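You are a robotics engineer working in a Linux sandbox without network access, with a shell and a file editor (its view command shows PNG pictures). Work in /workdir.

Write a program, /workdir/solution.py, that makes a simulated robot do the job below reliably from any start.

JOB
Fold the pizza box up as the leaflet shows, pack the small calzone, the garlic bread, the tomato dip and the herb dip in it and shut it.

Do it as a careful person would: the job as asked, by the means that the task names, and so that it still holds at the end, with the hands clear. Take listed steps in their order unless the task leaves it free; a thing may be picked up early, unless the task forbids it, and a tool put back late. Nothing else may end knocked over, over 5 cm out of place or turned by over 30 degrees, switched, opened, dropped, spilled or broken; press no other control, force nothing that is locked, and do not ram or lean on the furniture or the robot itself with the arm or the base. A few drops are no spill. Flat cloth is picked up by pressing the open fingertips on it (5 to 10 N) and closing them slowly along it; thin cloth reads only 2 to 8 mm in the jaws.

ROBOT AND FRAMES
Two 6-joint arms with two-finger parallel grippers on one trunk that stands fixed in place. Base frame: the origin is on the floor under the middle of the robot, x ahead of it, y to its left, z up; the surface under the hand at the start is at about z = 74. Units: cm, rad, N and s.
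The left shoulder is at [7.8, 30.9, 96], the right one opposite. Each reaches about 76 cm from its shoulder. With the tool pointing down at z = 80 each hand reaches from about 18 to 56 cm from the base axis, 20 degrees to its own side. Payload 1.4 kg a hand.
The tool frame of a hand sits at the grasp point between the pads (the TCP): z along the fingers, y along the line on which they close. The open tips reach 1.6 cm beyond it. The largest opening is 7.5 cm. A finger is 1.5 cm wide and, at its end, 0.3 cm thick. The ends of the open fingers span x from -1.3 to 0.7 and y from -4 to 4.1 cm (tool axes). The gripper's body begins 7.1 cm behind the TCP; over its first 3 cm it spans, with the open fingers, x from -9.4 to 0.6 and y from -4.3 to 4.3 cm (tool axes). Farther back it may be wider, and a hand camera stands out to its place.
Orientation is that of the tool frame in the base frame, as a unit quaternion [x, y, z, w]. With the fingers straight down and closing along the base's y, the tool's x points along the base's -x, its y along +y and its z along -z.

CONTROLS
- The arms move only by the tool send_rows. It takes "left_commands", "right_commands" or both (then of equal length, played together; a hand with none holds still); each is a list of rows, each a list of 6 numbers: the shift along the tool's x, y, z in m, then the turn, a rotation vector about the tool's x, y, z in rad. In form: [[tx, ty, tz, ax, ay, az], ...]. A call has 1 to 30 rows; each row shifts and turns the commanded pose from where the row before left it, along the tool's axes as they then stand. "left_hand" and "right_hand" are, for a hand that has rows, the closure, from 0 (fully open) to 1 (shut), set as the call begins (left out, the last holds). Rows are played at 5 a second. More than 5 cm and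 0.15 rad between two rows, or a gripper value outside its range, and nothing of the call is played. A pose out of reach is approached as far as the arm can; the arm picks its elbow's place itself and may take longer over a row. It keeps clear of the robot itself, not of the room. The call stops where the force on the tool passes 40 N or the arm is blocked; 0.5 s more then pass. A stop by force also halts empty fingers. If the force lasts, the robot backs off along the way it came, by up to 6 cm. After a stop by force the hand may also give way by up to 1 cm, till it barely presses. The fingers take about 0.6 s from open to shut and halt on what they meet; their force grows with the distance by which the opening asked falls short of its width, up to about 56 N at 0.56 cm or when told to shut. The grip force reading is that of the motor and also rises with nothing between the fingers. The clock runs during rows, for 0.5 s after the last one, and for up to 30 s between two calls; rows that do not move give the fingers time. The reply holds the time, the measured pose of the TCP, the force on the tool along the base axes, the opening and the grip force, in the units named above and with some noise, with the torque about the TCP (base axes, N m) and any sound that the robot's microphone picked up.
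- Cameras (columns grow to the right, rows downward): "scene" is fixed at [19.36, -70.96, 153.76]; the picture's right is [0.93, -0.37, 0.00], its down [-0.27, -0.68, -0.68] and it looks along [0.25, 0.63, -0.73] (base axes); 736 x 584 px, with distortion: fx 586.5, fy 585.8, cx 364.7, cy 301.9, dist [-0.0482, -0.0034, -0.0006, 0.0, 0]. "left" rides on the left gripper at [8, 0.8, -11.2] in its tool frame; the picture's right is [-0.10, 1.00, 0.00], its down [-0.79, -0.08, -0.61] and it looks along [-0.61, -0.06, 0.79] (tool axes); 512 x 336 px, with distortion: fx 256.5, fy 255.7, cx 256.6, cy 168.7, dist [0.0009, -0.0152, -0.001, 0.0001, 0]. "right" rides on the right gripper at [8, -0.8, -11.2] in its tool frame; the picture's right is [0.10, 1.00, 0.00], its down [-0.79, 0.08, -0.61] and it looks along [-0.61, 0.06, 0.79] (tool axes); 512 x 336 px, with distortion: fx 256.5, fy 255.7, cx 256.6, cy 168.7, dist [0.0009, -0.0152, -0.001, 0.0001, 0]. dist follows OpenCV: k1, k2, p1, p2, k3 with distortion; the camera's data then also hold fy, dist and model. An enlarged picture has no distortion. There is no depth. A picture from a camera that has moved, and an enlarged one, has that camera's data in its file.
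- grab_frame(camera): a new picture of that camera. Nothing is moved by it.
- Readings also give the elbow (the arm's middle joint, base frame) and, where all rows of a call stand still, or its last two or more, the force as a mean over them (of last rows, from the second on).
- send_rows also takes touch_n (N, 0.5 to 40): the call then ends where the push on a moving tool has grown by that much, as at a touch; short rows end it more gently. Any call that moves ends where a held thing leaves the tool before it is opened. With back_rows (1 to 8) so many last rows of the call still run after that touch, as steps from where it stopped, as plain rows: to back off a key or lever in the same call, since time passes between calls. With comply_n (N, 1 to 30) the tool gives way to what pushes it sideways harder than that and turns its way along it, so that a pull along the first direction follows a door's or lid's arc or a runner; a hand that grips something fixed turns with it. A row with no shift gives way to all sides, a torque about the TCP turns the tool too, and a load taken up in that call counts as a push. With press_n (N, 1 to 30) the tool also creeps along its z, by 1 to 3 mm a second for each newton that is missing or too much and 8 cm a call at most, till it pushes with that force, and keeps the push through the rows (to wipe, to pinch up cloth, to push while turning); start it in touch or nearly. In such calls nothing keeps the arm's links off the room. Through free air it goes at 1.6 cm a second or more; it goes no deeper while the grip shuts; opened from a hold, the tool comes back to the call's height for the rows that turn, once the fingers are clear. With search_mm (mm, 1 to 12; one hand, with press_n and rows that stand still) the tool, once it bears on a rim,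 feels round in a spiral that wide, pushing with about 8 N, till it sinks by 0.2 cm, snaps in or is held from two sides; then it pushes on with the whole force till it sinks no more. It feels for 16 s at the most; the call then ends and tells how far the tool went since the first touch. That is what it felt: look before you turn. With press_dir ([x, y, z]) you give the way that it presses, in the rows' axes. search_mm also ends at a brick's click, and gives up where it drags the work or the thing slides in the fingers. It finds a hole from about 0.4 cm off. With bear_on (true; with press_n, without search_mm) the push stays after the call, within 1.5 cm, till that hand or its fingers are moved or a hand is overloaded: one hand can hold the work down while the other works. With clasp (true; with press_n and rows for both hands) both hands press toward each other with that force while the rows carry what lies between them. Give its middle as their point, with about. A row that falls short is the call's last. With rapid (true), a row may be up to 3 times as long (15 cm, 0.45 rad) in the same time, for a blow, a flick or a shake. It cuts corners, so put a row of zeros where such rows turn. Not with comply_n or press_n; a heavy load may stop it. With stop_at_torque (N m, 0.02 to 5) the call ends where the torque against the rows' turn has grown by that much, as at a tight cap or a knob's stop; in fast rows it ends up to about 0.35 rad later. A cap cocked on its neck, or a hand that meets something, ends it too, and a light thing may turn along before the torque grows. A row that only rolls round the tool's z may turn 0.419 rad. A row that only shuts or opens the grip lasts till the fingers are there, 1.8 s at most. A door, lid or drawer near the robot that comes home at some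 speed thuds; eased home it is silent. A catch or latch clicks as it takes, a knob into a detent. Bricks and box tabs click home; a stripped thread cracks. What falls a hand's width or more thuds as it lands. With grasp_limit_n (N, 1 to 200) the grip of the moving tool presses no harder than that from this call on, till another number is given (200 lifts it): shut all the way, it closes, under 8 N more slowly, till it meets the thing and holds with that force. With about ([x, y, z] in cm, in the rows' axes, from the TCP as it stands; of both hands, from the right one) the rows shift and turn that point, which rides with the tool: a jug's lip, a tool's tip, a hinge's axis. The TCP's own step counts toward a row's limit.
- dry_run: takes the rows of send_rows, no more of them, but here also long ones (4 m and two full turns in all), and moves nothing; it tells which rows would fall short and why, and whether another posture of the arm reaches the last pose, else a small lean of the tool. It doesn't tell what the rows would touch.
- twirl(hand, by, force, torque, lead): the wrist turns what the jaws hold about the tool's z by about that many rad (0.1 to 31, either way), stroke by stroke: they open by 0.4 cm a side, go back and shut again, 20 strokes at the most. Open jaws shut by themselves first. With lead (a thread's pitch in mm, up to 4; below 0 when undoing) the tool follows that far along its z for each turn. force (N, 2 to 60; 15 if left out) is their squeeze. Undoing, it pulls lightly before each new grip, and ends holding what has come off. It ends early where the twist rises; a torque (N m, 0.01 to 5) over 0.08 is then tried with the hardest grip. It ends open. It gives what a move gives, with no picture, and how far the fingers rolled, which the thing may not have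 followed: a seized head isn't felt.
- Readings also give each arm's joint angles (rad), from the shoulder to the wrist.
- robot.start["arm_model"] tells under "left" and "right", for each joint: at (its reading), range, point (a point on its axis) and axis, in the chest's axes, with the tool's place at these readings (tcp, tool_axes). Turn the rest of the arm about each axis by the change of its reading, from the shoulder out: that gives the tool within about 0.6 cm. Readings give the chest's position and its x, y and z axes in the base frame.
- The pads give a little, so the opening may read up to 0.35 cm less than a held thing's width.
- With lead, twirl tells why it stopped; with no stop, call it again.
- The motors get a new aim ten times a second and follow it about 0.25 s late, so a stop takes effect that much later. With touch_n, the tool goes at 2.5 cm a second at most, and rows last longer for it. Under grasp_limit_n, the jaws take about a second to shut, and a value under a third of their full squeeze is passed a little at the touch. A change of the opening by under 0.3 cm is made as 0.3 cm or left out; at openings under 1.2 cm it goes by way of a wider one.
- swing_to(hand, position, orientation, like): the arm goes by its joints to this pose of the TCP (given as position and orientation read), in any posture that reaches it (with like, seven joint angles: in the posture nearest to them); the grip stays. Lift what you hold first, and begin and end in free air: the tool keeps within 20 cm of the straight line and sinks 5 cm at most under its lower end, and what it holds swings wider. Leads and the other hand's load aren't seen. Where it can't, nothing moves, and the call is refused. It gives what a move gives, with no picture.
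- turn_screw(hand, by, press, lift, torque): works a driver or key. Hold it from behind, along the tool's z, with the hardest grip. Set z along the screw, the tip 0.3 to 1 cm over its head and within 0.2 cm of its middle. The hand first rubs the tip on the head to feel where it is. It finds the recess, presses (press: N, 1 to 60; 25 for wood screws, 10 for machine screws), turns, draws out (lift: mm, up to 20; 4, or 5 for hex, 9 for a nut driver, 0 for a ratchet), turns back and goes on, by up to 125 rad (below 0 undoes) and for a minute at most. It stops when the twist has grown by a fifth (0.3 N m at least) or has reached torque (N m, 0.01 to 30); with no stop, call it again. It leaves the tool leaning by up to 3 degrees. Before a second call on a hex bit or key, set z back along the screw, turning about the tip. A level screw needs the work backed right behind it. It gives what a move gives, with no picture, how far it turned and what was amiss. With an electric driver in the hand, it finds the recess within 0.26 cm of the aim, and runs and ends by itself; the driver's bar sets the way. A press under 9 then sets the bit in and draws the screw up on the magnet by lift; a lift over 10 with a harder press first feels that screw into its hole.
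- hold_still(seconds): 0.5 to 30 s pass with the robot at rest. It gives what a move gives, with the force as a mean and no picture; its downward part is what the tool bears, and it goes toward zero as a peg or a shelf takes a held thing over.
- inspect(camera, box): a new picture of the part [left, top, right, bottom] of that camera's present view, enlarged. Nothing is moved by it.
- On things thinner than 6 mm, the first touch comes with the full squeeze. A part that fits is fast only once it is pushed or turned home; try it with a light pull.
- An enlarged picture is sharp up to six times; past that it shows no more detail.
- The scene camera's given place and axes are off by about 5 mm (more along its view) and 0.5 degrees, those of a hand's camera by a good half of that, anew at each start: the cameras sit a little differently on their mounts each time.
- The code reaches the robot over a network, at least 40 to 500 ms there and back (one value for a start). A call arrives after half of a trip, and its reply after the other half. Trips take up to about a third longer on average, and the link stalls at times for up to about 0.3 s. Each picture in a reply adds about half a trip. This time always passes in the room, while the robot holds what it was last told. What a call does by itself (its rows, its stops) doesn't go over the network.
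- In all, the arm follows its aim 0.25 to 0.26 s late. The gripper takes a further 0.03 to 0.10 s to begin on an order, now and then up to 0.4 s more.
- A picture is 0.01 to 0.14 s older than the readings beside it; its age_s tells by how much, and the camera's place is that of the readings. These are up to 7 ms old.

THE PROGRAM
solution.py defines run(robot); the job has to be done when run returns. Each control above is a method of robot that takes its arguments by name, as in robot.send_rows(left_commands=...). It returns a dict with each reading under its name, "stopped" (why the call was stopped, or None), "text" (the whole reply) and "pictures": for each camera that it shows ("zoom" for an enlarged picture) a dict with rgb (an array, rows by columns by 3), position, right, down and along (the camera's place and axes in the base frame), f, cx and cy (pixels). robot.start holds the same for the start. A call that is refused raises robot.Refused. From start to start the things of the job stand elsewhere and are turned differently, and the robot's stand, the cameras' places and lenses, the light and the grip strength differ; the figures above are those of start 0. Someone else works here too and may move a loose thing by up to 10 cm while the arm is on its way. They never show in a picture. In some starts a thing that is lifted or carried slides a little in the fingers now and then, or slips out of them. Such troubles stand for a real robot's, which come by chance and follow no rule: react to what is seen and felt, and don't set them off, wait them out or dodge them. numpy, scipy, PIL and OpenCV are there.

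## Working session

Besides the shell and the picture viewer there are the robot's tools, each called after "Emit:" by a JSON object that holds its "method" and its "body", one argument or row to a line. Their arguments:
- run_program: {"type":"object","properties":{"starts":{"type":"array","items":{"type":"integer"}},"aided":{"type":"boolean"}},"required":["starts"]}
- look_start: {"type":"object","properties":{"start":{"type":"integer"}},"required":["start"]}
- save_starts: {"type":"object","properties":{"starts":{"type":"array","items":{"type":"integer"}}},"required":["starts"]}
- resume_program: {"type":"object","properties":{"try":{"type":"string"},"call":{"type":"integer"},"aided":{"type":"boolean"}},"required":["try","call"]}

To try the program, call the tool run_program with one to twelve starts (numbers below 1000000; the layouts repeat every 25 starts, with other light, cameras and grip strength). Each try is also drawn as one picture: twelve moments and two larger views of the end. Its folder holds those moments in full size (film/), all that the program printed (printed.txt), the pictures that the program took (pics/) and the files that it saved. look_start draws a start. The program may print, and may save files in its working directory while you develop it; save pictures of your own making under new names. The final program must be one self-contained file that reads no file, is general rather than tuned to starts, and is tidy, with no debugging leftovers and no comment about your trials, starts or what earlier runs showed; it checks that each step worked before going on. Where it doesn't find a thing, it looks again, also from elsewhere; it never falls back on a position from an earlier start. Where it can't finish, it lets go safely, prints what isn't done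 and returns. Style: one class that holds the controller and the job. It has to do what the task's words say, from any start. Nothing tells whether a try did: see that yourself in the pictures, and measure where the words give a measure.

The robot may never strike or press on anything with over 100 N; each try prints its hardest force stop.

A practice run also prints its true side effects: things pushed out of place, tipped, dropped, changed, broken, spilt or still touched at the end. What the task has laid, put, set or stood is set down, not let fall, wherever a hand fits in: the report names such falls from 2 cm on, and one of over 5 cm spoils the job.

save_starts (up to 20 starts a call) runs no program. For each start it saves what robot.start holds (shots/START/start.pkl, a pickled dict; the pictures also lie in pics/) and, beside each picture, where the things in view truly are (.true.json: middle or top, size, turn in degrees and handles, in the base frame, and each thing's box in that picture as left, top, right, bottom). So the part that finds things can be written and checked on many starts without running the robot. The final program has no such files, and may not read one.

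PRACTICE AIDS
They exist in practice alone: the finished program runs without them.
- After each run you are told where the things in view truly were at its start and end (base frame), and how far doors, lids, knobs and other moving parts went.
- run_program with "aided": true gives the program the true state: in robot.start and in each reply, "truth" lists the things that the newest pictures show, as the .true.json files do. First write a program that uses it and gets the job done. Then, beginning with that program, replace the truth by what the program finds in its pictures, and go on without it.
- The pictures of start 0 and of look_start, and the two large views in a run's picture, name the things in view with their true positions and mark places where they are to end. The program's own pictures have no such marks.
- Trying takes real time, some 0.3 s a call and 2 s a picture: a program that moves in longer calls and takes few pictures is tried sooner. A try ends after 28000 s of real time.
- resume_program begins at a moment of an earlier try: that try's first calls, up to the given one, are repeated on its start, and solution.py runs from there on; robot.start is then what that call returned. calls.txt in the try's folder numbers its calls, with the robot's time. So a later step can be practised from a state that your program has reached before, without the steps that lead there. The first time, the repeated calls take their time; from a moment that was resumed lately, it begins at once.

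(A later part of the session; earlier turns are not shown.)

Emit:
{"method": "run_program", "body": {
  "starts": [142],
  "aided": true
}}

```text
start 142: the program ran to its end; ended at 1524 s after 1377 calls; force stops 0; side effects: none; picture: runs/092_start142/film.png
truly, at the start (base frame, cm): pizza box middle [40.8, -0.7, 74.1], turned 31.0 degrees; small calzone middle [42.9, 41.4, 76.5], turned 66.0 degrees; pizza box inside top [40.7, -0.6, 74.3], turned 31.0 degrees; garlic bread middle [48.4, 53.4, 76.2], turned 66.0 degrees; tomato dip middle [62.5, -39.5, 75.5], turned -77.0 degrees; herb dip middle [46.9, -35.0, 75.5], turned -40.0 degrees; pizza box left side middle [30.5, -7.0, 74.1], turned to 0.0 degrees (shut 90.0, open 0.0); pizza box left front ear middle [37.1, -17.9, 74.1], turned to 0.0 degrees (shut 90.0, open 0.0); pizza box left back ear middle [24.0, 3.8, 74.1], turned to 0.0 degrees (shut 90.0, open 0.0); pizza box front wall middle [47.4, -11.5, 74.1], turned to -0.0 degrees (shut 90.0, open 0.0); serving board middle [45.5, 46.8, 74.5], turned -24.0 degrees; pizza box wall top middle [48.8, -13.9, 74.1], turned to -0.0 degrees (shut 90.0, open 0.0); pizza box inner wall middle [50.2, -16.2, 74.1], turned to -0.0 degrees (shut 90.0, open 0.0); pizza box back wall middle [34.3, 10.1, 74.1], turned to -0.0 degrees (shut 90.0, open 0.0); pizza box right side middle [51.2, 5.6, 74.1], turned to 0.0 degrees (shut 90.0, open 0.0); pizza box lid flap middle [22.0, 30.4, 74.1], turned to 0.0 degrees (shut 90.0, open 0.0)
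truly, at the end (base frame, cm): pizza box middle [37.9, -13.9, 74.1], turned 5.0 degrees; pizza box left front ear middle [32.1, -24.3, 76.6], turned to 89.6 degrees (shut 90.0, open 0.0); pizza box wall top middle [38.8, -23.7, 79.1], turned to 88.1 degrees (shut 90.0, open 0.0); pizza box front wall middle [38.9, -24.1, 76.6], turned to 89.4 degrees (shut 90.0, open 0.0); pizza box inner wall middle [38.8, -23.3, 76.7], turned to 91.1 degrees (shut 90.0, open 0.0); pizza box lid flap middle [38.8, -22.9, 76.4], turned to 85.3 degrees (shut 90.0, open 0.0); serving board middle [45.5, 46.8, 74.5], turned -24.0 degrees; pizza box left side middle [28.3, -14.8, 76.6], turned to 89.6 degrees (shut 90.0, open 0.0); pizza box left lid wing middle [28.7, -14.3, 76.8], turned to 88.3 degrees (shut 90.0, open 0.0); pizza box lid middle [37.9, -13.2, 78.7], turned to 94.4 degrees (shut 90.0, open 0.0); pizza box right lid wing middle [47.1, -12.6, 76.8], turned to 88.7 degrees (shut 90.0, open 0.0); pizza box right side middle [47.6, -13.0, 76.6], turned to 89.6 degrees (shut 90.0, open 0.0); pizza box back wall middle [37.0, -3.7, 76.6], turned to 87.5 degrees (shut 90.0, open 0.0)
truly, parts that move: pizza box left side turns from 90 (shut) to 0 (open) degrees: 0 at the start, 0 to 144.1 on the way, 89.6 at the end; pizza box left front ear turns from 90 (shut) to 0 (open) degrees: 0 at the start, -29.9 to 141 on the way, 89.6 at the end; pizza box left back ear turns from 90 (shut) to 0 (open) degrees: 0 at the start, -18.8 to 147.6 on the way, 89.8 at the end; pizza box front wall turns from 90 (shut) to 0 (open) degrees: -0 at the start, -0 to 92.8 on the way, 89.4 at the end; pizza box wall top turns from 90 (shut) to 0 (open) degrees: -0 at the start, -1.7 to 98.3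 on the way, 88.1 at the end; pizza box inner wall turns from 90 (shut) to 0 (open) degrees: -0 at the start, -1.5 to 108.8 on the way, 91.1 at the end; pizza box back wall turns from 90 (shut) to 0 (open) degrees: -0 at the start, -3.7 to 90.6 on the way, 87.5 at the end; pizza box right side turns from 90 (shut) to 0 (open) degrees: 0 at the start, 0 to 145.6 on the way, 89.6 at the end
```

```bash
cd /workdir; sed -n '/== fold_flap/,$p' runs/092_start142/log.txt | grep -E "^==|!!|FAIL|picked|^carry|\^" | cut -c1-110
```

```text
== fold_flap: call 1043, 1171 s, real 1879
carry calzone 0.0 0.0 1.3 [5.05 5.05 5.05 5.05 5.05]
carry-shift calzone 6.0 0.0 1.7 [7.05 7.05 7.05 7.05 7.05]
carry calzone 0.0 5.9 4.4 [5.05 16.83 16.6 14.04 9.65]
 picked 3.3 N l [10.3 54.9 1.2] e [-0. -0. 0.] F [0 0 0] w4.79
== calzone: call 1113, 1251 s, real 1964
carry garlic bread 0.2 5.5 3.4 [4.67 4.46 8.24 11.13 9.32]
 picked 4.7 N l [17.1 66.2 0.8] e [-0. -0. 0.] F [-1 0 1] w3.85
== garlic: call 1165, 1302 s, real 2025
carry tomato dip 1.6 3.3 2.2 [4.44 4.51 7.32 10.14 10.21]
 picked 8.1 N r [21.7 -27.9 0.8] e [-0. 0.1 -0.2] F [0 0 2] w4.57
== tomato: call 1211, 1352 s, real 2071
carry herb dip 0.0 1.7 2.3 [4.7 4.77 7.59 10.4 10.47]
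 picked 7.1 N r [5. -37.1 1. ] e [-0. 0. -0.1] F [0 0 0] w4.50
== herb: call 1261, 1396 s, real 2115
== shut: call 1377, 1524 s, real 2343
```

```bash
cd /workdir; cp -r src tmp/src_092; tail -c 200 solution.py
```

```text
Exception:
        s.failed(); s.P('CRASH')
    finally:
        for n, o in (('views', VIEWS), ('sent', SENT), ('marks', s.marks), ('pics', s.pics)): pickle.dump(o, open(n + '.pkl', 'wb'))

STATE=[]
```

Emit:
{"method": "run_program", "body": {
  "starts": [110,109,115,143,144,146,147,149,152],
  "aided": true
}}

```text
start 110: the program ran to its end; ended at 1595 s after 1403 calls; force stops 0; side effects: none; picture: runs/093_start110/film.png
truly, at the start (base frame, cm): pizza box middle [45.8, -5.3, 74.1], turned -13.0 degrees; small calzone middle [61.8, 41.9, 76.5], turned 139.0 degrees; pizza box inside top [45.9, -5.1, 74.3], turned -13.0 degrees; garlic bread middle [51.9, 50.7, 76.2], turned 139.0 degrees; tomato dip middle [36.9, -32.8, 75.5], turned 127.0 degrees; herb dip middle [54.3, -40.0, 75.5], turned -11.0 degrees; pizza box left front ear middle [31.1, -14.9, 74.1], turned to -0.0 degrees (shut 90.0, open 0.0); pizza box front wall middle [42.9, -17.6, 74.1], turned to -0.0 degrees (shut 90.0, open 0.0); pizza box wall top middle [42.2, -20.3, 74.1], turned to -0.0 degrees (shut 90.0, open 0.0); pizza box inner wall middle [41.6, -23.0, 74.1], turned to 0.0 degrees (shut 90.0, open 0.0); pizza box left side middle [34.0, -2.5, 74.1], turned to 0.0 degrees (shut 90.0, open 0.0); pizza box right front ear middle [54.6, -20.5, 74.1], turned to -0.0 degrees (shut 90.0, open 0.0); pizza box right side middle [57.6, -8.1, 74.1], turned to 0.0 degrees (shut 90.0, open 0.0); pizza box left back ear middle [37.0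, 9.7, 74.1], turned to 0.0 degrees (shut 90.0, open 0.0); pizza box back wall middle [48.8, 7.0, 74.1], turned to -0.0 degrees (shut 90.0, open 0.0); pizza box right back ear middle [60.5, 4.1, 74.1], turned to 0.0 degrees (shut 90.0, open 0.0)
truly, at the end (base frame, cm): pizza box middle [39.4, -12.4, 74.1], turned 4.0 degrees; pizza box left front ear middle [33.4, -22.7, 76.6], turned to 89.6 degrees (shut 90.0, open 0.0); pizza box wall top middle [40.1, -22.2, 79.1], turned to 86.8 degrees (shut 90.0, open 0.0); pizza box front wall middle [40.1, -22.5, 76.6], turned to 89.4 degrees (shut 90.0, open 0.0); pizza box inner wall middle [40.1, -21.8, 76.7], turned to 92.3 degrees (shut 90.0, open 0.0); pizza box lid flap middle [40.0, -21.3, 76.4], turned to 85.3 degrees (shut 90.0, open 0.0); pizza box left side middle [29.7, -13.1, 76.6], turned to 89.6 degrees (shut 90.0, open 0.0); pizza box right front ear middle [46.8, -21.7, 76.6], turned to 89.6 degrees (shut 90.0, open 0.0); pizza box left lid wing middle [30.1, -12.6, 76.8], turned to 88.7 degrees (shut 90.0, open 0.0); pizza box lid middle [39.3, -11.6, 78.7], turned to 94.4 degrees (shut 90.0, open 0.0); serving board middle [57.4, 46.0, 74.5], turned 49.0 degrees; pizza box right lid wing middle [48.6, -11.2, 76.8], turned to 89.1 degrees (shut 90.0, open 0.0); pizza box right side middle [49.0, -11.6, 76.6], turned to 89.6 degrees (shut 90.0, open 0.0); pizza box left back ear middle [31.8, -3.1, 76.6], turned to 89.5 degrees (shut 90.0, open 0.0); pizza box back wall middle [38.6, -2.1, 76.6], turned to 87.5 degrees (shut 90.0, open 0.0); pizza box right back ear middle [45.6, -2.0, 76.6], turned to 89.5 degrees (shut 90.0, open 0.0)
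truly, parts that move: pizza box left front ear turns from 90 (shut) to 0 (open) degrees: -0 at the start, -32.6 to 139.2 on the way, 89.6 at the end; pizza box front wall turns from 90 (shut) to 0 (open) degrees: -0 at the start, -0 to 94.1 on the way, 89.4 at the end; pizza box wall top turns from 90 (shut) to 0 (open) degrees: -0 at the start, -1.4 to 98.3 on the way, 86.8 at the end; pizza box inner wall turns from 90 (shut) to 0 (open) degrees: 0 at the start, -1.5 to 109.7 on the way, 92.3 at the end; pizza box left side turns from 90 (shut) to 0 (open) degrees: 0 at the start, 0 to 142.8 on the way, 89.6 at the end; pizza box right front ear turns from 90 (shut) to 0 (open) degrees: -0 at the start, -31.7 to 136 on the way, 89.6 at the end; pizza box right side turns from 90 (shut) to 0 (open) degrees: 0 at the start, 0 to 145.5 on the way, 89.6 at the end; pizza box left back ear turns from 90 (shut) to 0 (open) degrees: 0 at the start, -14.7 to 157 on the way, 89.5 at the end

start 109: the program ran to its end; ended at 1790 s after 1518 calls; force stops 0; side effects: none; picture: runs/093_start109/film.png
truly, at the start (base frame, cm): pizza box middle [44.6, -3.1, 74.1], turned 24.0 degrees; small calzone middle [64.8, 44.2, 76.5], turned -100.0 degrees; pizza box inside top [44.5, -3.0, 74.3], turned 24.0 degrees; garlic bread middle [62.5, 31.2, 76.2], turned -100.0 degrees; tomato dip middle [58.7, -36.8, 75.5], turned 29.0 degrees; herb dip middle [43.4, -39.8, 75.5], turned -109.0 degrees; pizza box left front ear middle [38.8, -19.7, 74.1], turned to -0.0 degrees (shut 90.0, open 0.0); pizza box left side middle [33.5, -8.1, 74.1], turned to 0.0 degrees (shut 90.0, open 0.0); pizza box front wall middle [49.8, -14.6, 74.1], turned to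 -0.0 degrees (shut 90.0, open 0.0); pizza box wall top middle [50.9, -17.2, 74.1], turned to -0.0 degrees (shut 90.0, open 0.0); pizza box inner wall middle [52.1, -19.7, 74.1], turned to 0.0 degrees (shut 90.0, open 0.0); pizza box left back ear middle [28.4, 3.3, 74.1], turned to 0.0 degrees (shut 90.0, open 0.0); pizza box lid flap middle [29.6, 30.0, 74.1], turned to 0.0 degrees (shut 90.0, open 0.0); pizza box back wall middle [39.4, 8.4, 74.1], turned to -0.0 degrees (shut 90.0, open 0.0); pizza box right front ear middle [60.9, -9.7, 74.1], turned to -0.0 degrees (shut 90.0, open 0.0); pizza box right side middle [55.6, 1.9, 74.1], turned to 0.0 degrees (shut 90.0, open 0.0)
truly, at the end (base frame, cm): pizza box middle [39.8, -11.4, 74.1], turned 6.0 degrees; pizza box left front ear middle [34.1, -21.9, 76.6], turned to 89.6 degrees (shut 90.0, open 0.0); pizza box wall top middle [40.8, -21.2, 79.1], turned to 88.3 degrees (shut 90.0, open 0.0); pizza box front wall middle [40.9, -21.5, 76.6], turned to 89.4 degrees (shut 90.0, open 0.0); pizza box inner wall middle [40.8, -20.8, 76.7], turned to 90.9 degrees (shut 90.0, open 0.0); pizza box lid flap middle [40.7, -20.4, 76.4], turned to 85.3 degrees (shut 90.0, open 0.0); pizza box left side middle [30.2, -12.4, 76.6], turned to 89.6 degrees (shut 90.0, open 0.0); pizza box left lid wing middle [30.5, -12.0, 76.8], turned to 88.0 degrees (shut 90.0, open 0.0); pizza box lid middle [39.7, -10.7, 78.7], turned to 94.4 degrees (shut 90.0, open 0.0); pizza box right side middle [49.4, -10.4, 76.6], turned to 89.6 degrees (shut 90.0, open 0.0); serving board middle [60.6, 37.3, 74.5], turned 169.0 degrees; pizza box back wall middle [38.7, -1.2, 76.6], turned to 87.5 degrees (shut 90.0, open 0.0)
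truly, parts that move: pizza box left front ear turns from 90 (shut) to 0 (open) degrees: -0 at the start, -32.1 to 139.6 on the way, 89.6 at the end; pizza box left side turns from 90 (shut) to 0 (open) degrees: 0 at the start, 0 to 143.3 on the way, 89.6 at the end; pizza box front wall turns from 90 (shut) to 0 (open) degrees: -0 at the start, -0 to 93 on the way, 89.4 at the end; pizza box wall top turns from 90 (shut) to 0 (open) degrees: -0 at the start, -1.7 to 98.3 on the way, 88.3 at the end; pizza box inner wall turns from 90 (shut) to 0 (open) degrees: 0 at the start, -1.5 to 109.1 on the way, 90.9 at the end; pizza box left back ear turns from 90 (shut) to 0 (open) degrees: 0 at the start, -16.7 to 148.4 on the way, 89.3 at the end; pizza box lid flap turns from 90 (shut) to 0 (open) degrees: 0 at the start, -20.5 to 113.3 on the way, 85.3 at the end; pizza box back wall turns from 90 (shut) to 0 (open) degrees: -0 at the start, -3.8 to 90.6 on the way, 87.5 at the end

start 115: the program ran to its end; ended at 1852 s after 1414 calls; force stops 0; side effects: none; picture: runs/093_start115/film.png
truly, at the start (base frame, cm): pizza box middle [48.3, -2.3, 74.1], turned 16.0 degrees; small calzone middle [66.5, 50.4, 76.5], turned 156.0 degrees; pizza box inside top [48.3, -2.2, 74.3], turned 16.0 degrees; garlic bread middle [54.5, 55.9, 76.2], turned 156.0 degrees; tomato dip middle [70.2, -27.2, 75.5], turned -51.0 degrees; herb dip middle [58.3, -28.5, 75.5], turned 173.0 degrees; pizza box lid flap middle [38.6, 32.7, 74.1], turned to 0.0 degrees (shut 90.0, open 0.0); pizza box left front ear middle [40.1, -17.9, 74.1], turned to -0.0 degrees (shut 90.0, open 0.0); pizza box left lid wing middle [30.9, 18.8, 74.1], turned to 0.0 degrees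 (shut 90.0, open 0.0); pizza box inner wall middle [53.2, -19.8, 74.1], turned to 0.0 degrees (shut 90.0, open 0.0); pizza box lid middle [41.7, 21.5, 74.1], turned to 0.0 degrees (shut 90.0, open 0.0); pizza box wall top middle [52.5, -17.2, 74.1], turned to -0.0 degrees (shut 90.0, open 0.0); pizza box front wall middle [51.7, -14.5, 74.1], turned to -0.0 degrees (shut 90.0, open 0.0); pizza box right lid wing middle [52.4, 24.8, 74.1], turned to 0.0 degrees (shut 90.0, open 0.0); serving board middle [61.1, 53.0, 74.5], turned 66.0 degrees
truly, at the end (base frame, cm): pizza box middle [41.5, -10.7, 74.1], turned 5.0 degrees; pizza box inside top [41.5, -10.5, 74.3], turned 5.0 degrees; pizza box left front ear middle [35.6, -21.1, 76.6], turned to 89.6 degrees (shut 90.0, open 0.0); pizza box wall top middle [42.3, -20.5, 79.1], turned to 88.5 degrees (shut 90.0, open 0.0); pizza box front wall middle [42.3, -20.9, 76.6], turned to 89.4 degrees (shut 90.0, open 0.0); pizza box inner wall middle [42.2, -20.1, 76.7], turned to 90.7 degrees (shut 90.0, open 0.0); pizza box lid flap middle [42.2, -19.7, 76.4], turned to 85.3 degrees (shut 90.0, open 0.0); pizza box right front ear middle [49.0, -20.0, 76.6], turned to 89.6 degrees (shut 90.0, open 0.0); pizza box left side middle [31.9, -11.5, 76.6], turned to 89.6 degrees (shut 90.0, open 0.0); pizza box left lid wing middle [32.2, -11.0, 76.8], turned to 88.1 degrees (shut 90.0, open 0.0); pizza box lid middle [41.4, -10.0, 78.7], turned to 94.4 degrees (shut 90.0, open 0.0); pizza box right lid wing middle [50.7, -9.5, 76.8], turned to 88.3 degrees (shut 90.0, open 0.0); pizza box right side middle [51.1, -9.9, 76.6], turned to 89.6 degrees (shut 90.0, open 0.0); serving board middle [61.1, 53.0, 74.5], turned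 66.0 degrees; pizza box back wall middle [40.7, -0.5, 76.6], turned to 87.5 degrees (shut 90.0, open 0.0); pizza box right back ear middle [47.6, -0.3, 76.6], turned to 89.5 degrees (shut 90.0, open 0.0)
truly, parts that move: pizza box lid flap turns from 90 (shut) to 0 (open) degrees: 0 at the start, -20 to 110.3 on the way, 85.3 at the end; pizza box left front ear turns from 90 (shut) to 0 (open) degrees: -0 at the start, -32.4 to 140.3 on the way, 89.6 at the end; pizza box left lid wing turns from 90 (shut) to 0 (open) degrees: 0 at the start, 0 to 147.8 on the way, 88.1 at the end; pizza box inner wall turns from 90 (shut) to 0 (open) degrees: 0 at the start, -1.4 to 108.9 on the way, 90.7 at the end; pizza box lid turns from 90 (shut) to 0 (open) degrees: 0 at the start, -2.4 to 94.5 on the way, 94.4 at the end; pizza box wall top turns from 90 (shut) to 0 (open) degrees: -0 at the start, -1.7 to 98.4 on the way, 88.5 at the end; pizza box front wall turns from 90 (shut) to 0 (open) degrees: -0 at the start, -0 to 93.4 on the way, 89.4 at the end; pizza box right lid wing turns from 90 (shut) to 0 (open) degrees: 0 at the start, 0 to 148.8 on the way, 88.3 at the end

start 143: the program ran to its end; ended at 1571 s after 1329 calls; force stops 0; side effects: none; picture: runs/093_start143/film.png
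truly, at the start (base frame, cm): pizza box middle [37.8, -19.1, 74.1], turned -7.0 degrees; small calzone middle [34.1, 45.1, 76.5], turned -73.0 degrees; pizza box inside top [37.8, -18.9, 74.3], turned -7.0 degrees; garlic bread middle [37.9, 32.5, 76.2], turned -73.0 degrees; tomato dip middle [29.8, -48.2, 75.5], turned 164.0 degrees; herb dip middle [53.4, -49.8, 75.5], turned -127.0 degrees; serving board middle [35.8, 39.3, 74.5], turned -163.0 degrees; pizza box left front ear middle [24.2, -30.2, 74.1], turned to -0.0 degrees (shut 90.0, open 0.0); pizza box front wall middle [36.2, -31.6, 74.1], turned to -0.0 degrees (shut 90.0, open 0.0); pizza box wall top middle [35.8, -34.4, 74.1], turned to -0.0 degrees (shut 90.0, open 0.0); pizza box left side middle [25.8, -17.6, 74.1], turned to 0.0 degrees (shut 90.0, open 0.0); pizza box inner wall middle [35.5, -37.1, 74.1], turned to 0.0 degrees (shut 90.0, open 0.0); pizza box lid flap middle [42.4, 17.0, 74.1], turned to 0.0 degrees (shut 90.0, open 0.0); pizza box right front ear middle [48.2, -33.3, 74.1], turned to -0.0 degrees (shut 90.0, open 0.0); pizza box right side middle [49.8, -20.6, 74.1], turned to 0.0 degrees (shut 90.0, open 0.0); pizza box left back ear middle [27.4, -5.1, 74.1], turned to 0.0 degrees (shut 90.0, open 0.0)
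truly, at the end (base frame, cm): pizza box middle [44.5, -11.7, 74.1], turned 1.0 degrees; serving board middle [35.8, 39.3, 74.5], turned -163.0 degrees; pizza box left front ear middle [37.8, -21.6, 76.6], turned to 89.6 degrees (shut 90.0, open 0.0); pizza box wall top middle [44.6, -21.5, 79.1], turned to 87.6 degrees (shut 90.0, open 0.0); pizza box front wall middle [44.6, -21.9, 76.6], turned to 89.4 degrees (shut 90.0, open 0.0); pizza box inner wall middle [44.6, -21.1, 76.7], turned to 91.6 degrees (shut 90.0, open 0.0); pizza box left side middle [34.8, -11.8, 76.6], turned to 89.6 degrees (shut 90.0, open 0.0); pizza box left lid wing middle [35.2, -11.3, 76.8], turned to 88.3 degrees (shut 90.0, open 0.0); pizza box lid middle [44.5, -11.0, 78.7], turned to 94.4 degrees (shut 90.0, open 0.0); pizza box right lid wing middle [53.7, -11.1, 76.8], turned to 88.3 degrees (shut 90.0, open 0.0); pizza box right side middle [54.1, -11.6, 76.6], turned to 89.6 degrees (shut 90.0, open 0.0); pizza box left back ear middle [37.4, -1.9, 76.6], turned to 89.6 degrees (shut 90.0, open 0.0); pizza box back wall middle [44.3, -1.4, 76.6], turned to 87.6 degrees (shut 90.0, open 0.0)
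truly, parts that move: pizza box left front ear turns from 90 (shut) to 0 (open) degrees: -0 at the start, -33.1 to 148.9 on the way, 89.6 at the end; pizza box front wall turns from 90 (shut) to 0 (open) degrees: -0 at the start, -0 to 93.3 on the way, 89.4 at the end; pizza box wall top turns from 90 (shut) to 0 (open) degrees: -0 at the start, -1.4 to 98.3 on the way, 87.6 at the end; pizza box left side turns from 90 (shut) to 0 (open) degrees: 0 at the start, 0 to 142.5 on the way, 89.6 at the end; pizza box inner wall turns from 90 (shut) to 0 (open) degrees: 0 at the start, -1.5 to 109.1 on the way, 91.6 at the end; pizza box lid flap turns from 90 (shut) to 0 (open) degrees: 0 at the start, -19.9 to 111.5 on the way, 85.4 at the end; pizza box right front ear turns from 90 (shut) to 0 (open) degrees: -0 at the start, -32.1 to 149.9 on the way, 89.6 at the end; pizza box right side turns from 90 (shut) to 0 (open) degrees: 0 at the start, 0 to 145 on the way, 89.6 at the end

start 144: the program ran to its end; ended at 1807 s after 1453 calls; force stops 0; side effects: none; picture: runs/093_start144/film.png
truly, at the start (base frame, cm): pizza box middle [50.5, -18.0, 74.1], turned 6.0 degrees; small calzone middle [55.3, 47.6, 76.5], turned -83.0 degrees; pizza box inside top [50.4, -17.9, 74.3], turned 6.0 degrees; garlic bread middle [56.8, 34.4, 76.2], turned -83.0 degrees; tomato dip middle [41.4, -53.7, 75.5], turned -66.0 degrees; herb dip middle [51.1, -47.0, 75.5], turned -86.0 degrees; serving board middle [55.9, 41.6, 74.5], turned -173.0 degrees; pizza box left side middle [38.4, -19.2, 74.1], turned to 0.0 degrees (shut 90.0, open 0.0); pizza box left front ear middle [39.6, -31.9, 74.1], turned to -0.0 degrees (shut 90.0, open 0.0);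 pizza box left back ear middle [37.2, -6.7, 74.1], turned to 0.0 degrees (shut 90.0, open 0.0); pizza box front wall middle [51.7, -30.6, 74.1], turned to -0.0 degrees (shut 90.0, open 0.0); pizza box wall top middle [51.9, -33.4, 74.1], turned to -0.0 degrees (shut 90.0, open 0.0); pizza box inner wall middle [52.2, -36.1, 74.1], turned to 0.0 degrees (shut 90.0, open 0.0); pizza box lid flap middle [47.0, 18.2, 74.1], turned to 0.0 degrees (shut 90.0, open 0.0); pizza box back wall middle [49.2, -5.5, 74.1], turned to -0.0 degrees (shut 90.0, open 0.0); pizza box left lid wing middle [37.0, 5.8, 74.1], turned to 0.0 degrees (shut 90.0, open 0.0)
truly, at the end (base frame, cm): pizza box middle [39.5, -11.7, 74.1], turned 12.0 degrees; pizza box left front ear middle [35.0, -22.8, 76.6], turned to 89.6 degrees (shut 90.0, open 0.0); pizza box wall top middle [41.6, -21.4, 79.1], turned to 88.1 degrees (shut 90.0, open 0.0); pizza box front wall middle [41.6, -21.7, 76.6], turned to 89.4 degrees (shut 90.0, open 0.0); pizza box inner wall middle [41.5, -21.0, 76.7], turned to 91.1 degrees (shut 90.0, open 0.0); pizza box lid flap middle [41.4, -20.5, 76.4], turned to 85.3 degrees (shut 90.0, open 0.0); pizza box left side middle [30.0, -13.8, 76.6], turned to 89.6 degrees (shut 90.0, open 0.0); pizza box left lid wing middle [30.3, -13.2, 76.8], turned to 88.1 degrees (shut 90.0, open 0.0); pizza box lid middle [39.3, -11.0, 78.7], turned to 94.4 degrees (shut 90.0, open 0.0); serving board middle [55.9, 41.6, 74.5], turned -173.0 degrees; pizza box left back ear middle [30.6, -3.6, 76.6], turned to 89.5 degrees (shut 90.0, open 0.0); pizza box right side middle [48.9, -9.7, 76.6], turned to 89.6 degrees (shut 90.0, open 0.0); pizza box back wall middle [37.3, -1.7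, 76.6], turned to 87.5 degrees (shut 90.0, open 0.0)
truly, parts that move: pizza box left side turns from 90 (shut) to 0 (open) degrees: 0 at the start, 0 to 142.5 on the way, 89.6 at the end; pizza box left front ear turns from 90 (shut) to 0 (open) degrees: -0 at the start, -32.5 to 142.4 on the way, 89.6 at the end; pizza box left back ear turns from 90 (shut) to 0 (open) degrees: 0 at the start, -13.9 to 161.7 on the way, 89.5 at the end; pizza box front wall turns from 90 (shut) to 0 (open) degrees: -0 at the start, -0 to 92.9 on the way, 89.4 at the end; pizza box wall top turns from 90 (shut) to 0 (open) degrees: -0 at the start, -1.7 to 98.4 on the way, 88.1 at the end; pizza box inner wall turns from 90 (shut) to 0 (open) degrees: 0 at the start, -1.5 to 109.7 on the way, 91.1 at the end; pizza box lid flap turns from 90 (shut) to 0 (open) degrees: 0 at the start, -20.4 to 114.5 on the way, 85.3 at the end; pizza box back wall turns from 90 (shut) to 0 (open) degrees: -0 at the start, -2.2 to 90.7 on the way, 87.5 at the end
Could not fold the sides and front ears: the box does not look as it should.
Could not fold the sides and front ears: the box does not look as it should.

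start 146: the program ran to its end; ended at 1762 s after 1387 calls; force stops 0; side effects: none; picture: runs/093_start146/film.png
truly, at the start (base frame, cm): pizza box middle [39.2, 6.5, 74.1], turned 5.0 degrees; small calzone middle [74.6, 44.2, 76.5], turned -169.0 degrees; pizza box inside top [39.2, 6.6, 74.3], turned 5.0 degrees; garlic bread middle [61.6, 41.8, 76.2], turned -169.0 degrees; tomato dip middle [32.3, -22.7, 75.5], turned -67.0 degrees; herb dip middle [45.4, -30.6, 75.5], turned 39.0 degrees; pizza box left front ear middle [28.3, -7.3, 74.1], turned to -0.0 degrees (shut 90.0, open 0.0); pizza box left side middle [27.2, 5.4, 74.1], turned to 0.0 degrees (shut 90.0, open 0.0); pizza box back wall middle [38.1, 19.0, 74.1], turned to -0.0 degrees (shut 90.0, open 0.0); pizza box front wall middle [40.4, -6.1, 74.1], turned to -0.0 degrees (shut 90.0, open 0.0); pizza box wall top middle [40.6, -8.9, 74.1], turned to -0.0 degrees (shut 90.0, open 0.0); pizza box left back ear middle [26.1, 17.9, 74.1], turned to 0.0 degrees (shut 90.0, open 0.0); pizza box inner wall middle [40.8, -11.6, 74.1], turned to 0.0 degrees (shut 90.0, open 0.0); pizza box lid middle [37.1, 31.1, 74.1], turned to 0.0 degrees (shut 90.0, open 0.0); pizza box left lid wing middle [25.9, 30.4, 74.1], turned to 0.0 degrees (shut 90.0, open 0.0); pizza box right back ear middle [50.2, 20.0, 74.1], turned to 0.0 degrees (shut 90.0, open 0.0)
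truly, at the end (base frame, cm): pizza box left front ear middle [34.8, -21.1, 76.6], turned to 89.6 degrees (shut 90.0, open 0.0); pizza box wall top middle [41.5, -20.4, 79.1], turned to 89.6 degrees (shut 90.0, open 0.0); pizza box front wall middle [41.5, -20.7, 76.6], turned to 89.4 degrees (shut 90.0, open 0.0); pizza box inner wall middle [41.4, -20.0, 76.6], turned to 89.6 degrees (shut 90.0, open 0.0); pizza box left side middle [30.8, -11.7, 76.6], turned to 89.6 degrees (shut 90.0, open 0.0); pizza box left lid wing middle [31.1, -11.2, 76.8], turned to 87.9 degrees (shut 90.0, open 0.0); pizza box lid middle [40.3, -9.9, 78.7], turned to 94.4 degrees (shut 90.0, open 0.0); pizza box right lid wing middle [49.5, -9.1, 76.8], turned to 88.3 degrees (shut 90.0, open 0.0); pizza box right side middle [50.0, -9.5, 76.6], turned to 89.6 degrees (shut 90.0, open 0.0); pizza box left back ear middle [32.4, -1.6, 76.6], turned to 89.4 degrees (shut 90.0, open 0.0); pizza box back wall middle [39.3, -0.4, 76.6], turned to 87.5 degrees (shut 90.0, open 0.0); serving board middle [66.3, 42.7, 74.5], turned 100.0 degrees
truly, parts that move: pizza box left front ear turns from 90 (shut) to 0 (open) degrees: -0 at the start, -32.7 to 137 on the way, 89.6 at the end; pizza box left side turns from 90 (shut) to 0 (open) degrees: 0 at the start, 0 to 142.5 on the way, 89.6 at the end; pizza box back wall turns from 90 (shut) to 0 (open) degrees: -0 at the start, -3.9 to 90.6 on the way, 87.5 at the end; pizza box front wall turns from 90 (shut) to 0 (open) degrees: -0 at the start, -0 to 93.5 on the way, 89.4 at the end; pizza box wall top turns from 90 (shut) to 0 (open) degrees: -0 at the start, -1.3 to 98.3 on the way, 89.6 at the end; pizza box left back ear turns from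 90 (shut) to 0 (open) degrees: 0 at the start, -14 to 150.3 on the way, 89.4 at the end; pizza box inner wall turns from 90 (shut) to 0 (open) degrees: 0 at the start, -1.5 to 107.8 on the way, 89.6 at the end; pizza box lid turns from 90 (shut) to 0 (open) degrees: 0 at the start, -1.5 to 94.5 on the way, 94.4 at the end

start 147: the program ran to its end; ended at 1768 s after 1574 calls; force stops 0; side effects: none; picture: runs/093_start147/film.png
truly, at the start (base frame, cm): pizza box middle [48.7, 4.5, 74.1], turned 142.0 degrees; small calzone middle [54.7, 37.1, 76.5], turned 62.0 degrees; pizza box inside top [48.6, 4.4, 74.3], turned 142.0 degrees; garlic bread middle [60.9, 48.7, 76.2], turned 62.0 degrees; tomato dip middle [46.2, -49.3, 75.5], turned -44.0 degrees; herb dip middle [62.2, -42.2, 75.5], turned 79.0 degrees; pizza box lid flap middle [26.3, -24.1, 74.1], turned to 0.0 degrees (shut 90.0, open 0.0); pizza box left lid wing middle [42.0, -22.1, 74.1], turned to 0.0 degrees (shut 90.0, open 0.0); pizza box lid middle [33.4, -15.0, 74.1], turned to -0.0 degrees (shut 90.0, open 0.0); serving board middle [57.6, 42.4, 74.5], turned -28.0 degrees; pizza box right front ear middle [47.0, 22.0, 74.1], turned to 0.0 degrees (shut 90.0, open 0.0); pizza box right lid wing middle [24.5, -8.4, 74.1], turned to 0.0 degrees (shut 90.0, open 0.0); pizza box right side middle [39.1, 12.0, 74.1], turned to 0.0 degrees (shut 90.0, open 0.0)
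truly, at the end (base frame, cm): pizza box middle [39.5, 12.3, 74.1], turned 177.0 degrees; pizza box inside top [39.5, 12.1, 74.3], turned 177.0 degrees; pizza box right front ear middle [33.4, 22.5, 76.6], turned to 89.6 degrees (shut 90.0, open 0.0); pizza box wall top middle [40.1, 22.1, 79.1], turned to 87.4 degrees (shut 90.0, open 0.0); pizza box front wall middle [40.1, 22.4, 76.6], turned to 89.4 degrees (shut 90.0, open 0.0); pizza box inner wall middle [40.1, 21.7, 76.7], turned to 91.7 degrees (shut 90.0, open 0.0); pizza box lid flap middle [40.0, 21.3, 76.4], turned to 85.3 degrees (shut 90.0, open 0.0); pizza box right side middle [29.9, 12.8, 76.6], turned to 89.6 degrees (shut 90.0, open 0.0); pizza box right lid wing middle [30.2, 12.4, 76.8], turned to 88.2 degrees (shut 90.0, open 0.0); pizza box lid middle [39.5, 11.6, 78.7], turned to 94.4 degrees (shut 90.0, open 0.0); serving board middle [57.5, 42.4, 74.5], turned -28.0 degrees; pizza box left lid wing middle [48.7, 11.3, 76.8], turned to 88.1 degrees (shut 90.0, open 0.0); pizza box left side middle [49.2, 11.7, 76.6], turned to 89.6 degrees (shut 90.0, open 0.0); pizza box right back ear middle [32.0, 2.8, 76.6], turned to 89.5 degrees (shut 90.0, open 0.0); pizza box back wall middle [38.9, 2.0, 76.6], turned to 87.5 degrees (shut 90.0, open 0.0); pizza box left back ear middle [45.9, 2.0, 76.6], turned to 89.4 degrees (shut 90.0, open 0.0)
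truly, parts that move: pizza box lid flap turns from 90 (shut) to 0 (open) degrees: 0 at the start, -20.6 to 116.3 on the way, 85.3 at the end; pizza box left lid wing turns from 90 (shut) to 0 (open) degrees: 0 at the start, -0.7 to 147.8 on the way, 88.1 at the end; pizza box lid turns from 90 (shut) to 0 (open) degrees: -0 at the start, -1.5 to 94.5 on the way, 94.4 at the end; pizza box right front ear turns from 90 (shut) to 0 (open) degrees: 0 at the start, -26.5 to 139.5 on the way, 89.6 at the end; pizza box right lid wing turns from 90 (shut) to 0 (open) degrees: 0 at the start, 0 to 148.3 on the way, 88.2 at the end; pizza box right side turns from 90 (shut) to 0 (open) degrees: 0 at the start, 0 to 143.7 on the way, 89.6 at the end; pizza box left back ear turns from 90 (shut) to 0 (open) degrees: 0 at the start, -23.9 to 157.7 on the way, 89.4 at the end; pizza box back wall turns from 90 (shut) to 0 (open) degrees: -0 at the start, -3.8 to 90.7 on the way, 87.5 at the end

start 149: the program ran to its end; ended at 1738 s after 1449 calls; force stops 0; side effects: none; picture: runs/093_start149/film.png
truly, at the start (base frame, cm): pizza box middle [43.3, 0.0, 74.1], turned 9.0 degrees; small calzone middle [69.2, 46.7, 76.5], turned -163.0 degrees; pizza box inside top [43.2, 0.1, 74.3], turned 9.0 degrees; garlic bread middle [56.6, 42.9, 76.2], turned -163.0 degrees; tomato dip middle [52.4, -36.5, 75.5], turned -138.0 degrees; herb dip middle [27.2, -24.6, 75.5], turned 47.0 degrees; pizza box left front ear middle [33.4, -14.6, 74.1], turned to -0.0 degrees (shut 90.0, open 0.0); pizza box left side middle [31.3, -2.0, 74.1], turned to 0.0 degrees (shut 90.0, open 0.0); pizza box lid flap middle [37.3, 35.9, 74.1], turned to 0.0 degrees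 (shut 90.0, open 0.0); pizza box front wall middle [45.3, -12.5, 74.1], turned to -0.0 degrees (shut 90.0, open 0.0); pizza box wall top middle [45.8, -15.2, 74.1], turned to -0.0 degrees (shut 90.0, open 0.0); pizza box left back ear middle [29.3, 10.4, 74.1], turned to 0.0 degrees (shut 90.0, open 0.0); pizza box inner wall middle [46.2, -17.9, 74.1], turned to 0.0 degrees (shut 90.0, open 0.0); pizza box left lid wing middle [28.2, 22.9, 74.1], turned to 0.0 degrees (shut 90.0, open 0.0); pizza box lid middle [39.2, 24.4, 74.1], turned to 0.0 degrees (shut 90.0, open 0.0); pizza box back wall middle [41.2, 12.4, 74.1], turned to -0.0 degrees (shut 90.0, open 0.0)
truly, at the end (base frame, cm): pizza box middle [41.2, -11.2, 74.1], turned 6.0 degrees; pizza box left front ear middle [35.5, -21.7, 76.6], turned to 89.6 degrees (shut 90.0, open 0.0); pizza box wall top middle [42.2, -21.0, 79.1], turned to 87.6 degrees (shut 90.0, open 0.0); pizza box front wall middle [42.3, -21.3, 76.6], turned to 89.4 degrees (shut 90.0, open 0.0); pizza box inner wall middle [42.2, -20.6, 76.7], turned to 91.6 degrees (shut 90.0, open 0.0); pizza box lid flap middle [42.1, -20.1, 76.4], turned to 85.3 degrees (shut 90.0, open 0.0); pizza box left side middle [31.6, -12.2, 76.6], turned to 89.6 degrees (shut 90.0, open 0.0); pizza box left lid wing middle [31.9, -11.7, 76.8], turned to 88.3 degrees (shut 90.0, open 0.0); pizza box lid middle [41.1, -10.4, 78.7], turned to 94.4 degrees (shut 90.0, open 0.0); pizza box right side middle [50.8, -10.1, 76.6], turned to 89.6 degrees (shut 90.0, open 0.0); pizza box left back ear middle [33.3, -2.1, 76.6], turned to 89.4 degrees (shut 90.0, open 0.0); serving board middle [63.5, 45.0, 74.5], turned 107.0 degrees; pizza box back wall middle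 [40.1, -0.9, 76.6], turned to 87.5 degrees (shut 90.0, open 0.0)
truly, parts that move: pizza box left front ear turns from 90 (shut) to 0 (open) degrees: -0 at the start, -33.3 to 142.1 on the way, 89.6 at the end; pizza box left side turns from 90 (shut) to 0 (open) degrees: 0 at the start, 0 to 143.4 on the way, 89.6 at the end; pizza box lid flap turns from 90 (shut) to 0 (open) degrees: 0 at the start, -20.3 to 112.6 on the way, 85.3 at the end; pizza box front wall turns from 90 (shut) to 0 (open) degrees: -0 at the start, -0 to 93.4 on the way, 89.4 at the end; pizza box wall top turns from 90 (shut) to 0 (open) degrees: -0 at the start, -1.4 to 98.4 on the way, 87.6 at the end; pizza box left back ear turns from 90 (shut) to 0 (open) degrees: 0 at the start, -17.1 to 146.3 on the way, 89.4 at the end; pizza box inner wall turns from 90 (shut) to 0 (open) degrees: 0 at the start, -1.5 to 110.5 on the way, 91.6 at the end; pizza box left lid wing turns from 90 (shut) to 0 (open) degrees: 0 at the start, -0.8 to 148.1 on the way, 88.3 at the end

start 152: the program ran to its end; ended at 2019 s after 1407 calls; force stops 0; side effects: none; picture: runs/093_start152/film.png
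truly, at the start (base frame, cm): pizza box middle [39.2, -12.5, 74.1], turned 24.0 degrees; small calzone middle [61.1, 38.0, 76.5], turned -173.0 degrees; pizza box inside top [39.1, -12.3, 74.3], turned 24.0 degrees; garlic bread middle [48.0, 36.5, 76.2], turned -173.0 degrees; tomato dip middle [27.4, -36.7, 75.5], turned -141.0 degrees; herb dip middle [37.8, -50.0, 75.5], turned -25.0 degrees; pizza box left side middle [28.1, -17.5, 74.1], turned to 0.0 degrees (shut 90.0, open 0.0); pizza box left front ear middle [33.4, -29.1, 74.1], turned to -0.0 degrees (shut 90.0, open 0.0); pizza box left back ear middle [23.0, -6.0, 74.1], turned to 0.0 degrees (shut 90.0, open 0.0); pizza box lid flap middle [24.2, 20.7, 74.1], turned to 0.0 degrees (shut 90.0, open 0.0); pizza box front wall middle [44.3, -24.0, 74.1], turned to -0.0 degrees (shut 90.0, open 0.0); pizza box back wall middle [34.0, -1.0, 74.1], turned to -0.0 degrees (shut 90.0, open 0.0); pizza box wall top middle [45.5, -26.6, 74.1], turned to -0.0 degrees (shut 90.0, open 0.0); serving board middle [55.1, 37.4, 74.5], turned 97.0 degrees; pizza box inner wall middle [46.6, -29.1, 74.1], turned to 0.0 degrees (shut 90.0, open 0.0); pizza box right lid wing middle [39.0, 14.9, 74.1], turned to 0.0 degrees (shut 90.0, open 0.0)
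truly, at the end (base frame, cm): pizza box middle [39.0, -11.5, 74.1], turned 10.0 degrees; pizza box left front ear middle [34.1, -22.4, 76.6], turned to 89.6 degrees (shut 90.0, open 0.0); pizza box wall top middle [40.8, -21.2, 79.1], turned to 88.3 degrees (shut 90.0, open 0.0); pizza box front wall middle [40.8, -21.5, 76.6], turned to 89.4 degrees (shut 90.0, open 0.0); pizza box inner wall middle [40.7, -20.8, 76.7], turned to 90.8 degrees (shut 90.0, open 0.0); pizza box lid flap middle [40.6, -20.4, 76.4], turned to 85.3 degrees (shut 90.0, open 0.0); pizza box left side middle [29.5, -13.2, 76.6], turned to 89.6 degrees (shut 90.0, open 0.0); pizza box left lid wing middle [29.9, -12.7, 76.8], turned to 88.6 degrees (shut 90.0, open 0.0); pizza box lid middle [38.9, -10.8, 78.7], turned to 94.4 degrees (shut 90.0, open 0.0); serving board middle [55.1, 37.4, 74.5], turned 97.0 degrees; pizza box right lid wing middle [48.1, -9.4, 76.8], turned to 88.6 degrees (shut 90.0, open 0.0); pizza box right side middle [48.6, -9.8, 76.6], turned to 89.6 degrees (shut 90.0, open 0.0); pizza box left back ear middle [30.5, -3.0, 76.6], turned to 89.4 degrees (shut 90.0, open 0.0); pizza box back wall middle [37.2, -1.4, 76.6], turned to 87.5 degrees (shut 90.0, open 0.0)
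truly, parts that move: pizza box left side turns from 90 (shut) to 0 (open) degrees: 0 at the start, 0 to 143.3 on the way, 89.6 at the end; pizza box left front ear turns from 90 (shut) to 0 (open) degrees: -0 at the start, -34.2 to 136 on the way, 89.6 at the end; pizza box left back ear turns from 90 (shut) to 0 (open) degrees: 0 at the start, -16.7 to 147.1 on the way, 89.4 at the end; pizza box lid flap turns from 90 (shut) to 0 (open) degrees: 0 at the start, -20.9 to 115.4 on the way, 85.3 at the end; pizza box front wall turns from 90 (shut) to 0 (open) degrees: -0 at the start, -0 to 92.8 on the way, 89.4 at the end; pizza box back wall turns from 90 (shut) to 0 (open) degrees: -0 at the start, -2.6 to 90.6 on the way, 87.5 at the end; pizza box wall top turns from 90 (shut) to 0 (open) degrees: -0 at the start, -1.5 to 98.4 on the way, 88.3 at the end; pizza box inner wall turns from 90 (shut) to 0 (open) degrees: 0 at the start, -1.7 to 110.9 on the way, 90.8 at the end
```

```bash
cd /workdir && ls runs | tail -15 && grep -n -i "could not\|does not look\|look:" runs/093_start144/log.txt | head -20; wc -l runs/093_start144/log.txt
```

```text
091_start144
091_start146
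091_start147
091_start149
091_start152
092_start142
093_start109
093_start110
093_start115
093_start143
093_start144
093_start146
093_start147
093_start149
093_start152
32:FAIL 363 raise_sides:2070 raise_side:2029 look:1326 RuntimeError: the box does not look as it should
38:FAIL 420 raise_sides:2070 raise_side:2029 look:1326 RuntimeError: the box does not look as it should
165 runs/093_start144/log.txt
```

```bash
cd /workdir && grep -n "does not look as it should" src/*.py; wc -l src/*.py
```

```text
src/d_looking.py:203:        raise RuntimeError('the box does not look as it should')
   430 src/a_geom.py
   313 src/b_vision.py
   380 src/c_motion.py
   266 src/d_looking.py
   368 src/e_ways.py
   904 src/f_steps.py
     4 src/z_run.py
  2665 total
```

```bash
cd /workdir && sed -n 1,60p runs/093_start144/log.txt | cut -c1-260
```

```text
flaws [50.75 -17.85 5.83] 5.2 [1 1 1 1 1 1 3 1 3 1 1 1 1 1 1 2 2 2 2 2 1 1 1 1]
flaws [50.74 -17.85 5.83] 5.2 [1 1 1 1 1 1 3 1 3 1 1 1 1 1 1 2 2 2 2 2 1 1 1 1]
flaws [50.76 -17.8 5.87] 5.3 [1 1 1 1 1 1 3 1 3 1 1 1 1 1 1 2 1 3 2 2 1 1 1 1]
scene 0.9311359563878351 [0.47 -0.08 -0.4 -0.1 0.31 1. ]
== calibrate: call 79, 115 s, real 102
spot calzone 0.90 [55.08 48.06 276. ] 1.0 
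spot garlic bread 0.84 [56.74 34.96 96. ] 1.0 
spot tomato dip 0.76 [41.74 -53.5 0. ] 0.0 
spot herb dip 0.74 [51.5 -46.6 0. ] 0.0 
board [55.48 42.06 96. ]
== find_things: call 100, 149 s, real 128
== make_room: call 104, 157 s, real 133
hold 1.4
 edge r [-1.5 -17.7 0.8] e [-0. 0.2 -0.1] F [2 -5 1] w5.04
 edge r [-1.5 -17.7 0.7] e [0. 0.3 -0.1] F [1 -4 2] w5.02
 upright 140 r [-1.5 -9.4 3.4] e [0. -0.2 0. ] F [0 -1 1] w5.02 fr=67 to=5 in=4
look 153 0.81 [50.9 -17.8 6.1] fr=79(80)
place [42. -9. 14.] cost 2.4+0.0 13
 around 179 l [7.2 5.2 16. ] e [0.1 0.2 -0. ] F [-1 1 1] w7.50 ls=5 fr=72
look 203 0.78 [42.3 -8.9 14. ] rs=44(45)
place [43.5 -9. 6. ] cost 2.4+0.0 30
 around 244 l [-10.5 5.2 7.3] e [0.1 0.2 -0.2] F [-1 1 1] w7.50 rfe=-11
look 268 0.75 [43.2 -9.8 3.3] ls=46(43)
== start_sides: call 268, 343 s, real 502
place [39. -9. 2.] cost 3.5+0.0 7
look 315 0.70 [37.9 -6.4 2.2] fr=44(42)
look 330 0.70 [37.8 -6.7 1.9] fr=14(14)
 over 346 l [-7.1 -0.7 1.8] e [0.9 -0.7 0.5] F [-1 0 5] w0.21 ls=142 lfe=-18 lbe=-14
look 357 0.28 [37.7 -7.2 1. ] ERR [0.4 0.3 0.6] ls=85(98) lfe=-6(-16)
look 360 0.25 [37.9 -7.5 -1.5] ERR [0.5 -0.1 -1.8] ls=85(97)
look 363 0.13 [42.6 3.8 -1.1] ERR [5.2 11.3 -1.5] ls=-6(97)
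FAIL 363 raise_sides:2070 raise_side:2029 look:1326 RuntimeError: the box does not look as it should
 end
look 393 0.77 [37.7 -7.4 0.9] fr=16(15) ls=84(85) lfe=-13(-14) rs=43(44) rfe=-8(-9)
look 414 0.24 [38.9 -6.7 2.8] ERR [1.4 0.2 1.7] ls=68(91)
look 417 0.20 [39.4 -6.7 3.7] ERR [1.9 0.1 2.6] ls=60(91)
look 420 0.22 [39.6 -6.1 3.5] ERR [2.1 0.7 2.4] ls=50(92)
FAIL 420 raise_sides:2070 raise_side:2029 look:1326 RuntimeError: the box does not look as it should
 end
look 452 0.75 [38. -6.7 2.3] fr=15(15) ls=84(85) lfe=-14(-14) rs=45(44) rfe=-5(-5)
look 469 0.69 [37.9 -6.5 2.3] ls=84(86)
place [42. -0.5 21. ] cost 2.9+0.0 12
 ear 501 r [-3.6 -8.1 1.4] e [0.3 -0.1 0.1] F [2 -1 -1] w7.43 lfe=142
 by l [-9.4 0.5 0.9] e [0.4 0.5 -0.4] F [0 0 9] w0.21
look 516 0.81 [42.3 -0.3 21.8] ls=83(84) lfe=82(81)
 over 532 l [8.2 2.5 1.7] e [0.2 -0.5 0.5] F [1 0 6] w0.21 rbe=-23 rs=146 rfe=-25
look 543 0.80 [43.7 -1. 22.3] rs=87(86)
place [42. -0.5 17. ] cost 4.1+0.0 16
 ear 587 r [3.7 -7.7 1.7] e [-0.2 0.3 -0. ] F [-1 -1 0] w7.50 rfe=145
 by l [9.4 3.3 2.8] e [-0.1 -0. -0. ] F [1 0 14] w0.21
look 602 0.81 [40.8 0.2 16.5] rs=85(84) rfe=83(82)
== raise_sides: call 602, 740 s, real 1136
hold 1.4
hold 1.4
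 swept 631 l [-4.2 9. 1.9] e [0.3 0.1 0. ] F [0 0 0] w0.00 lbe=112
 swept 645 l [6.4 8.9 1.8] e [0. 0.1 -0.1] F [1 0 0] w0.00 lbe=65 rbe=115 rs=89
look 652 0.80 [40.8 -0. 16.6] lbe=63(65) rbe=64(65)
== fold_back_ears: call 656, 813 s, real 1219
hold 0.1
 upright 682 r [-1.4 -9.3 3.4] e [0.1 -0. 0. ] F [0 -2 1] w5.02 lfe=85 fr=69 to=4 rfe=86
```

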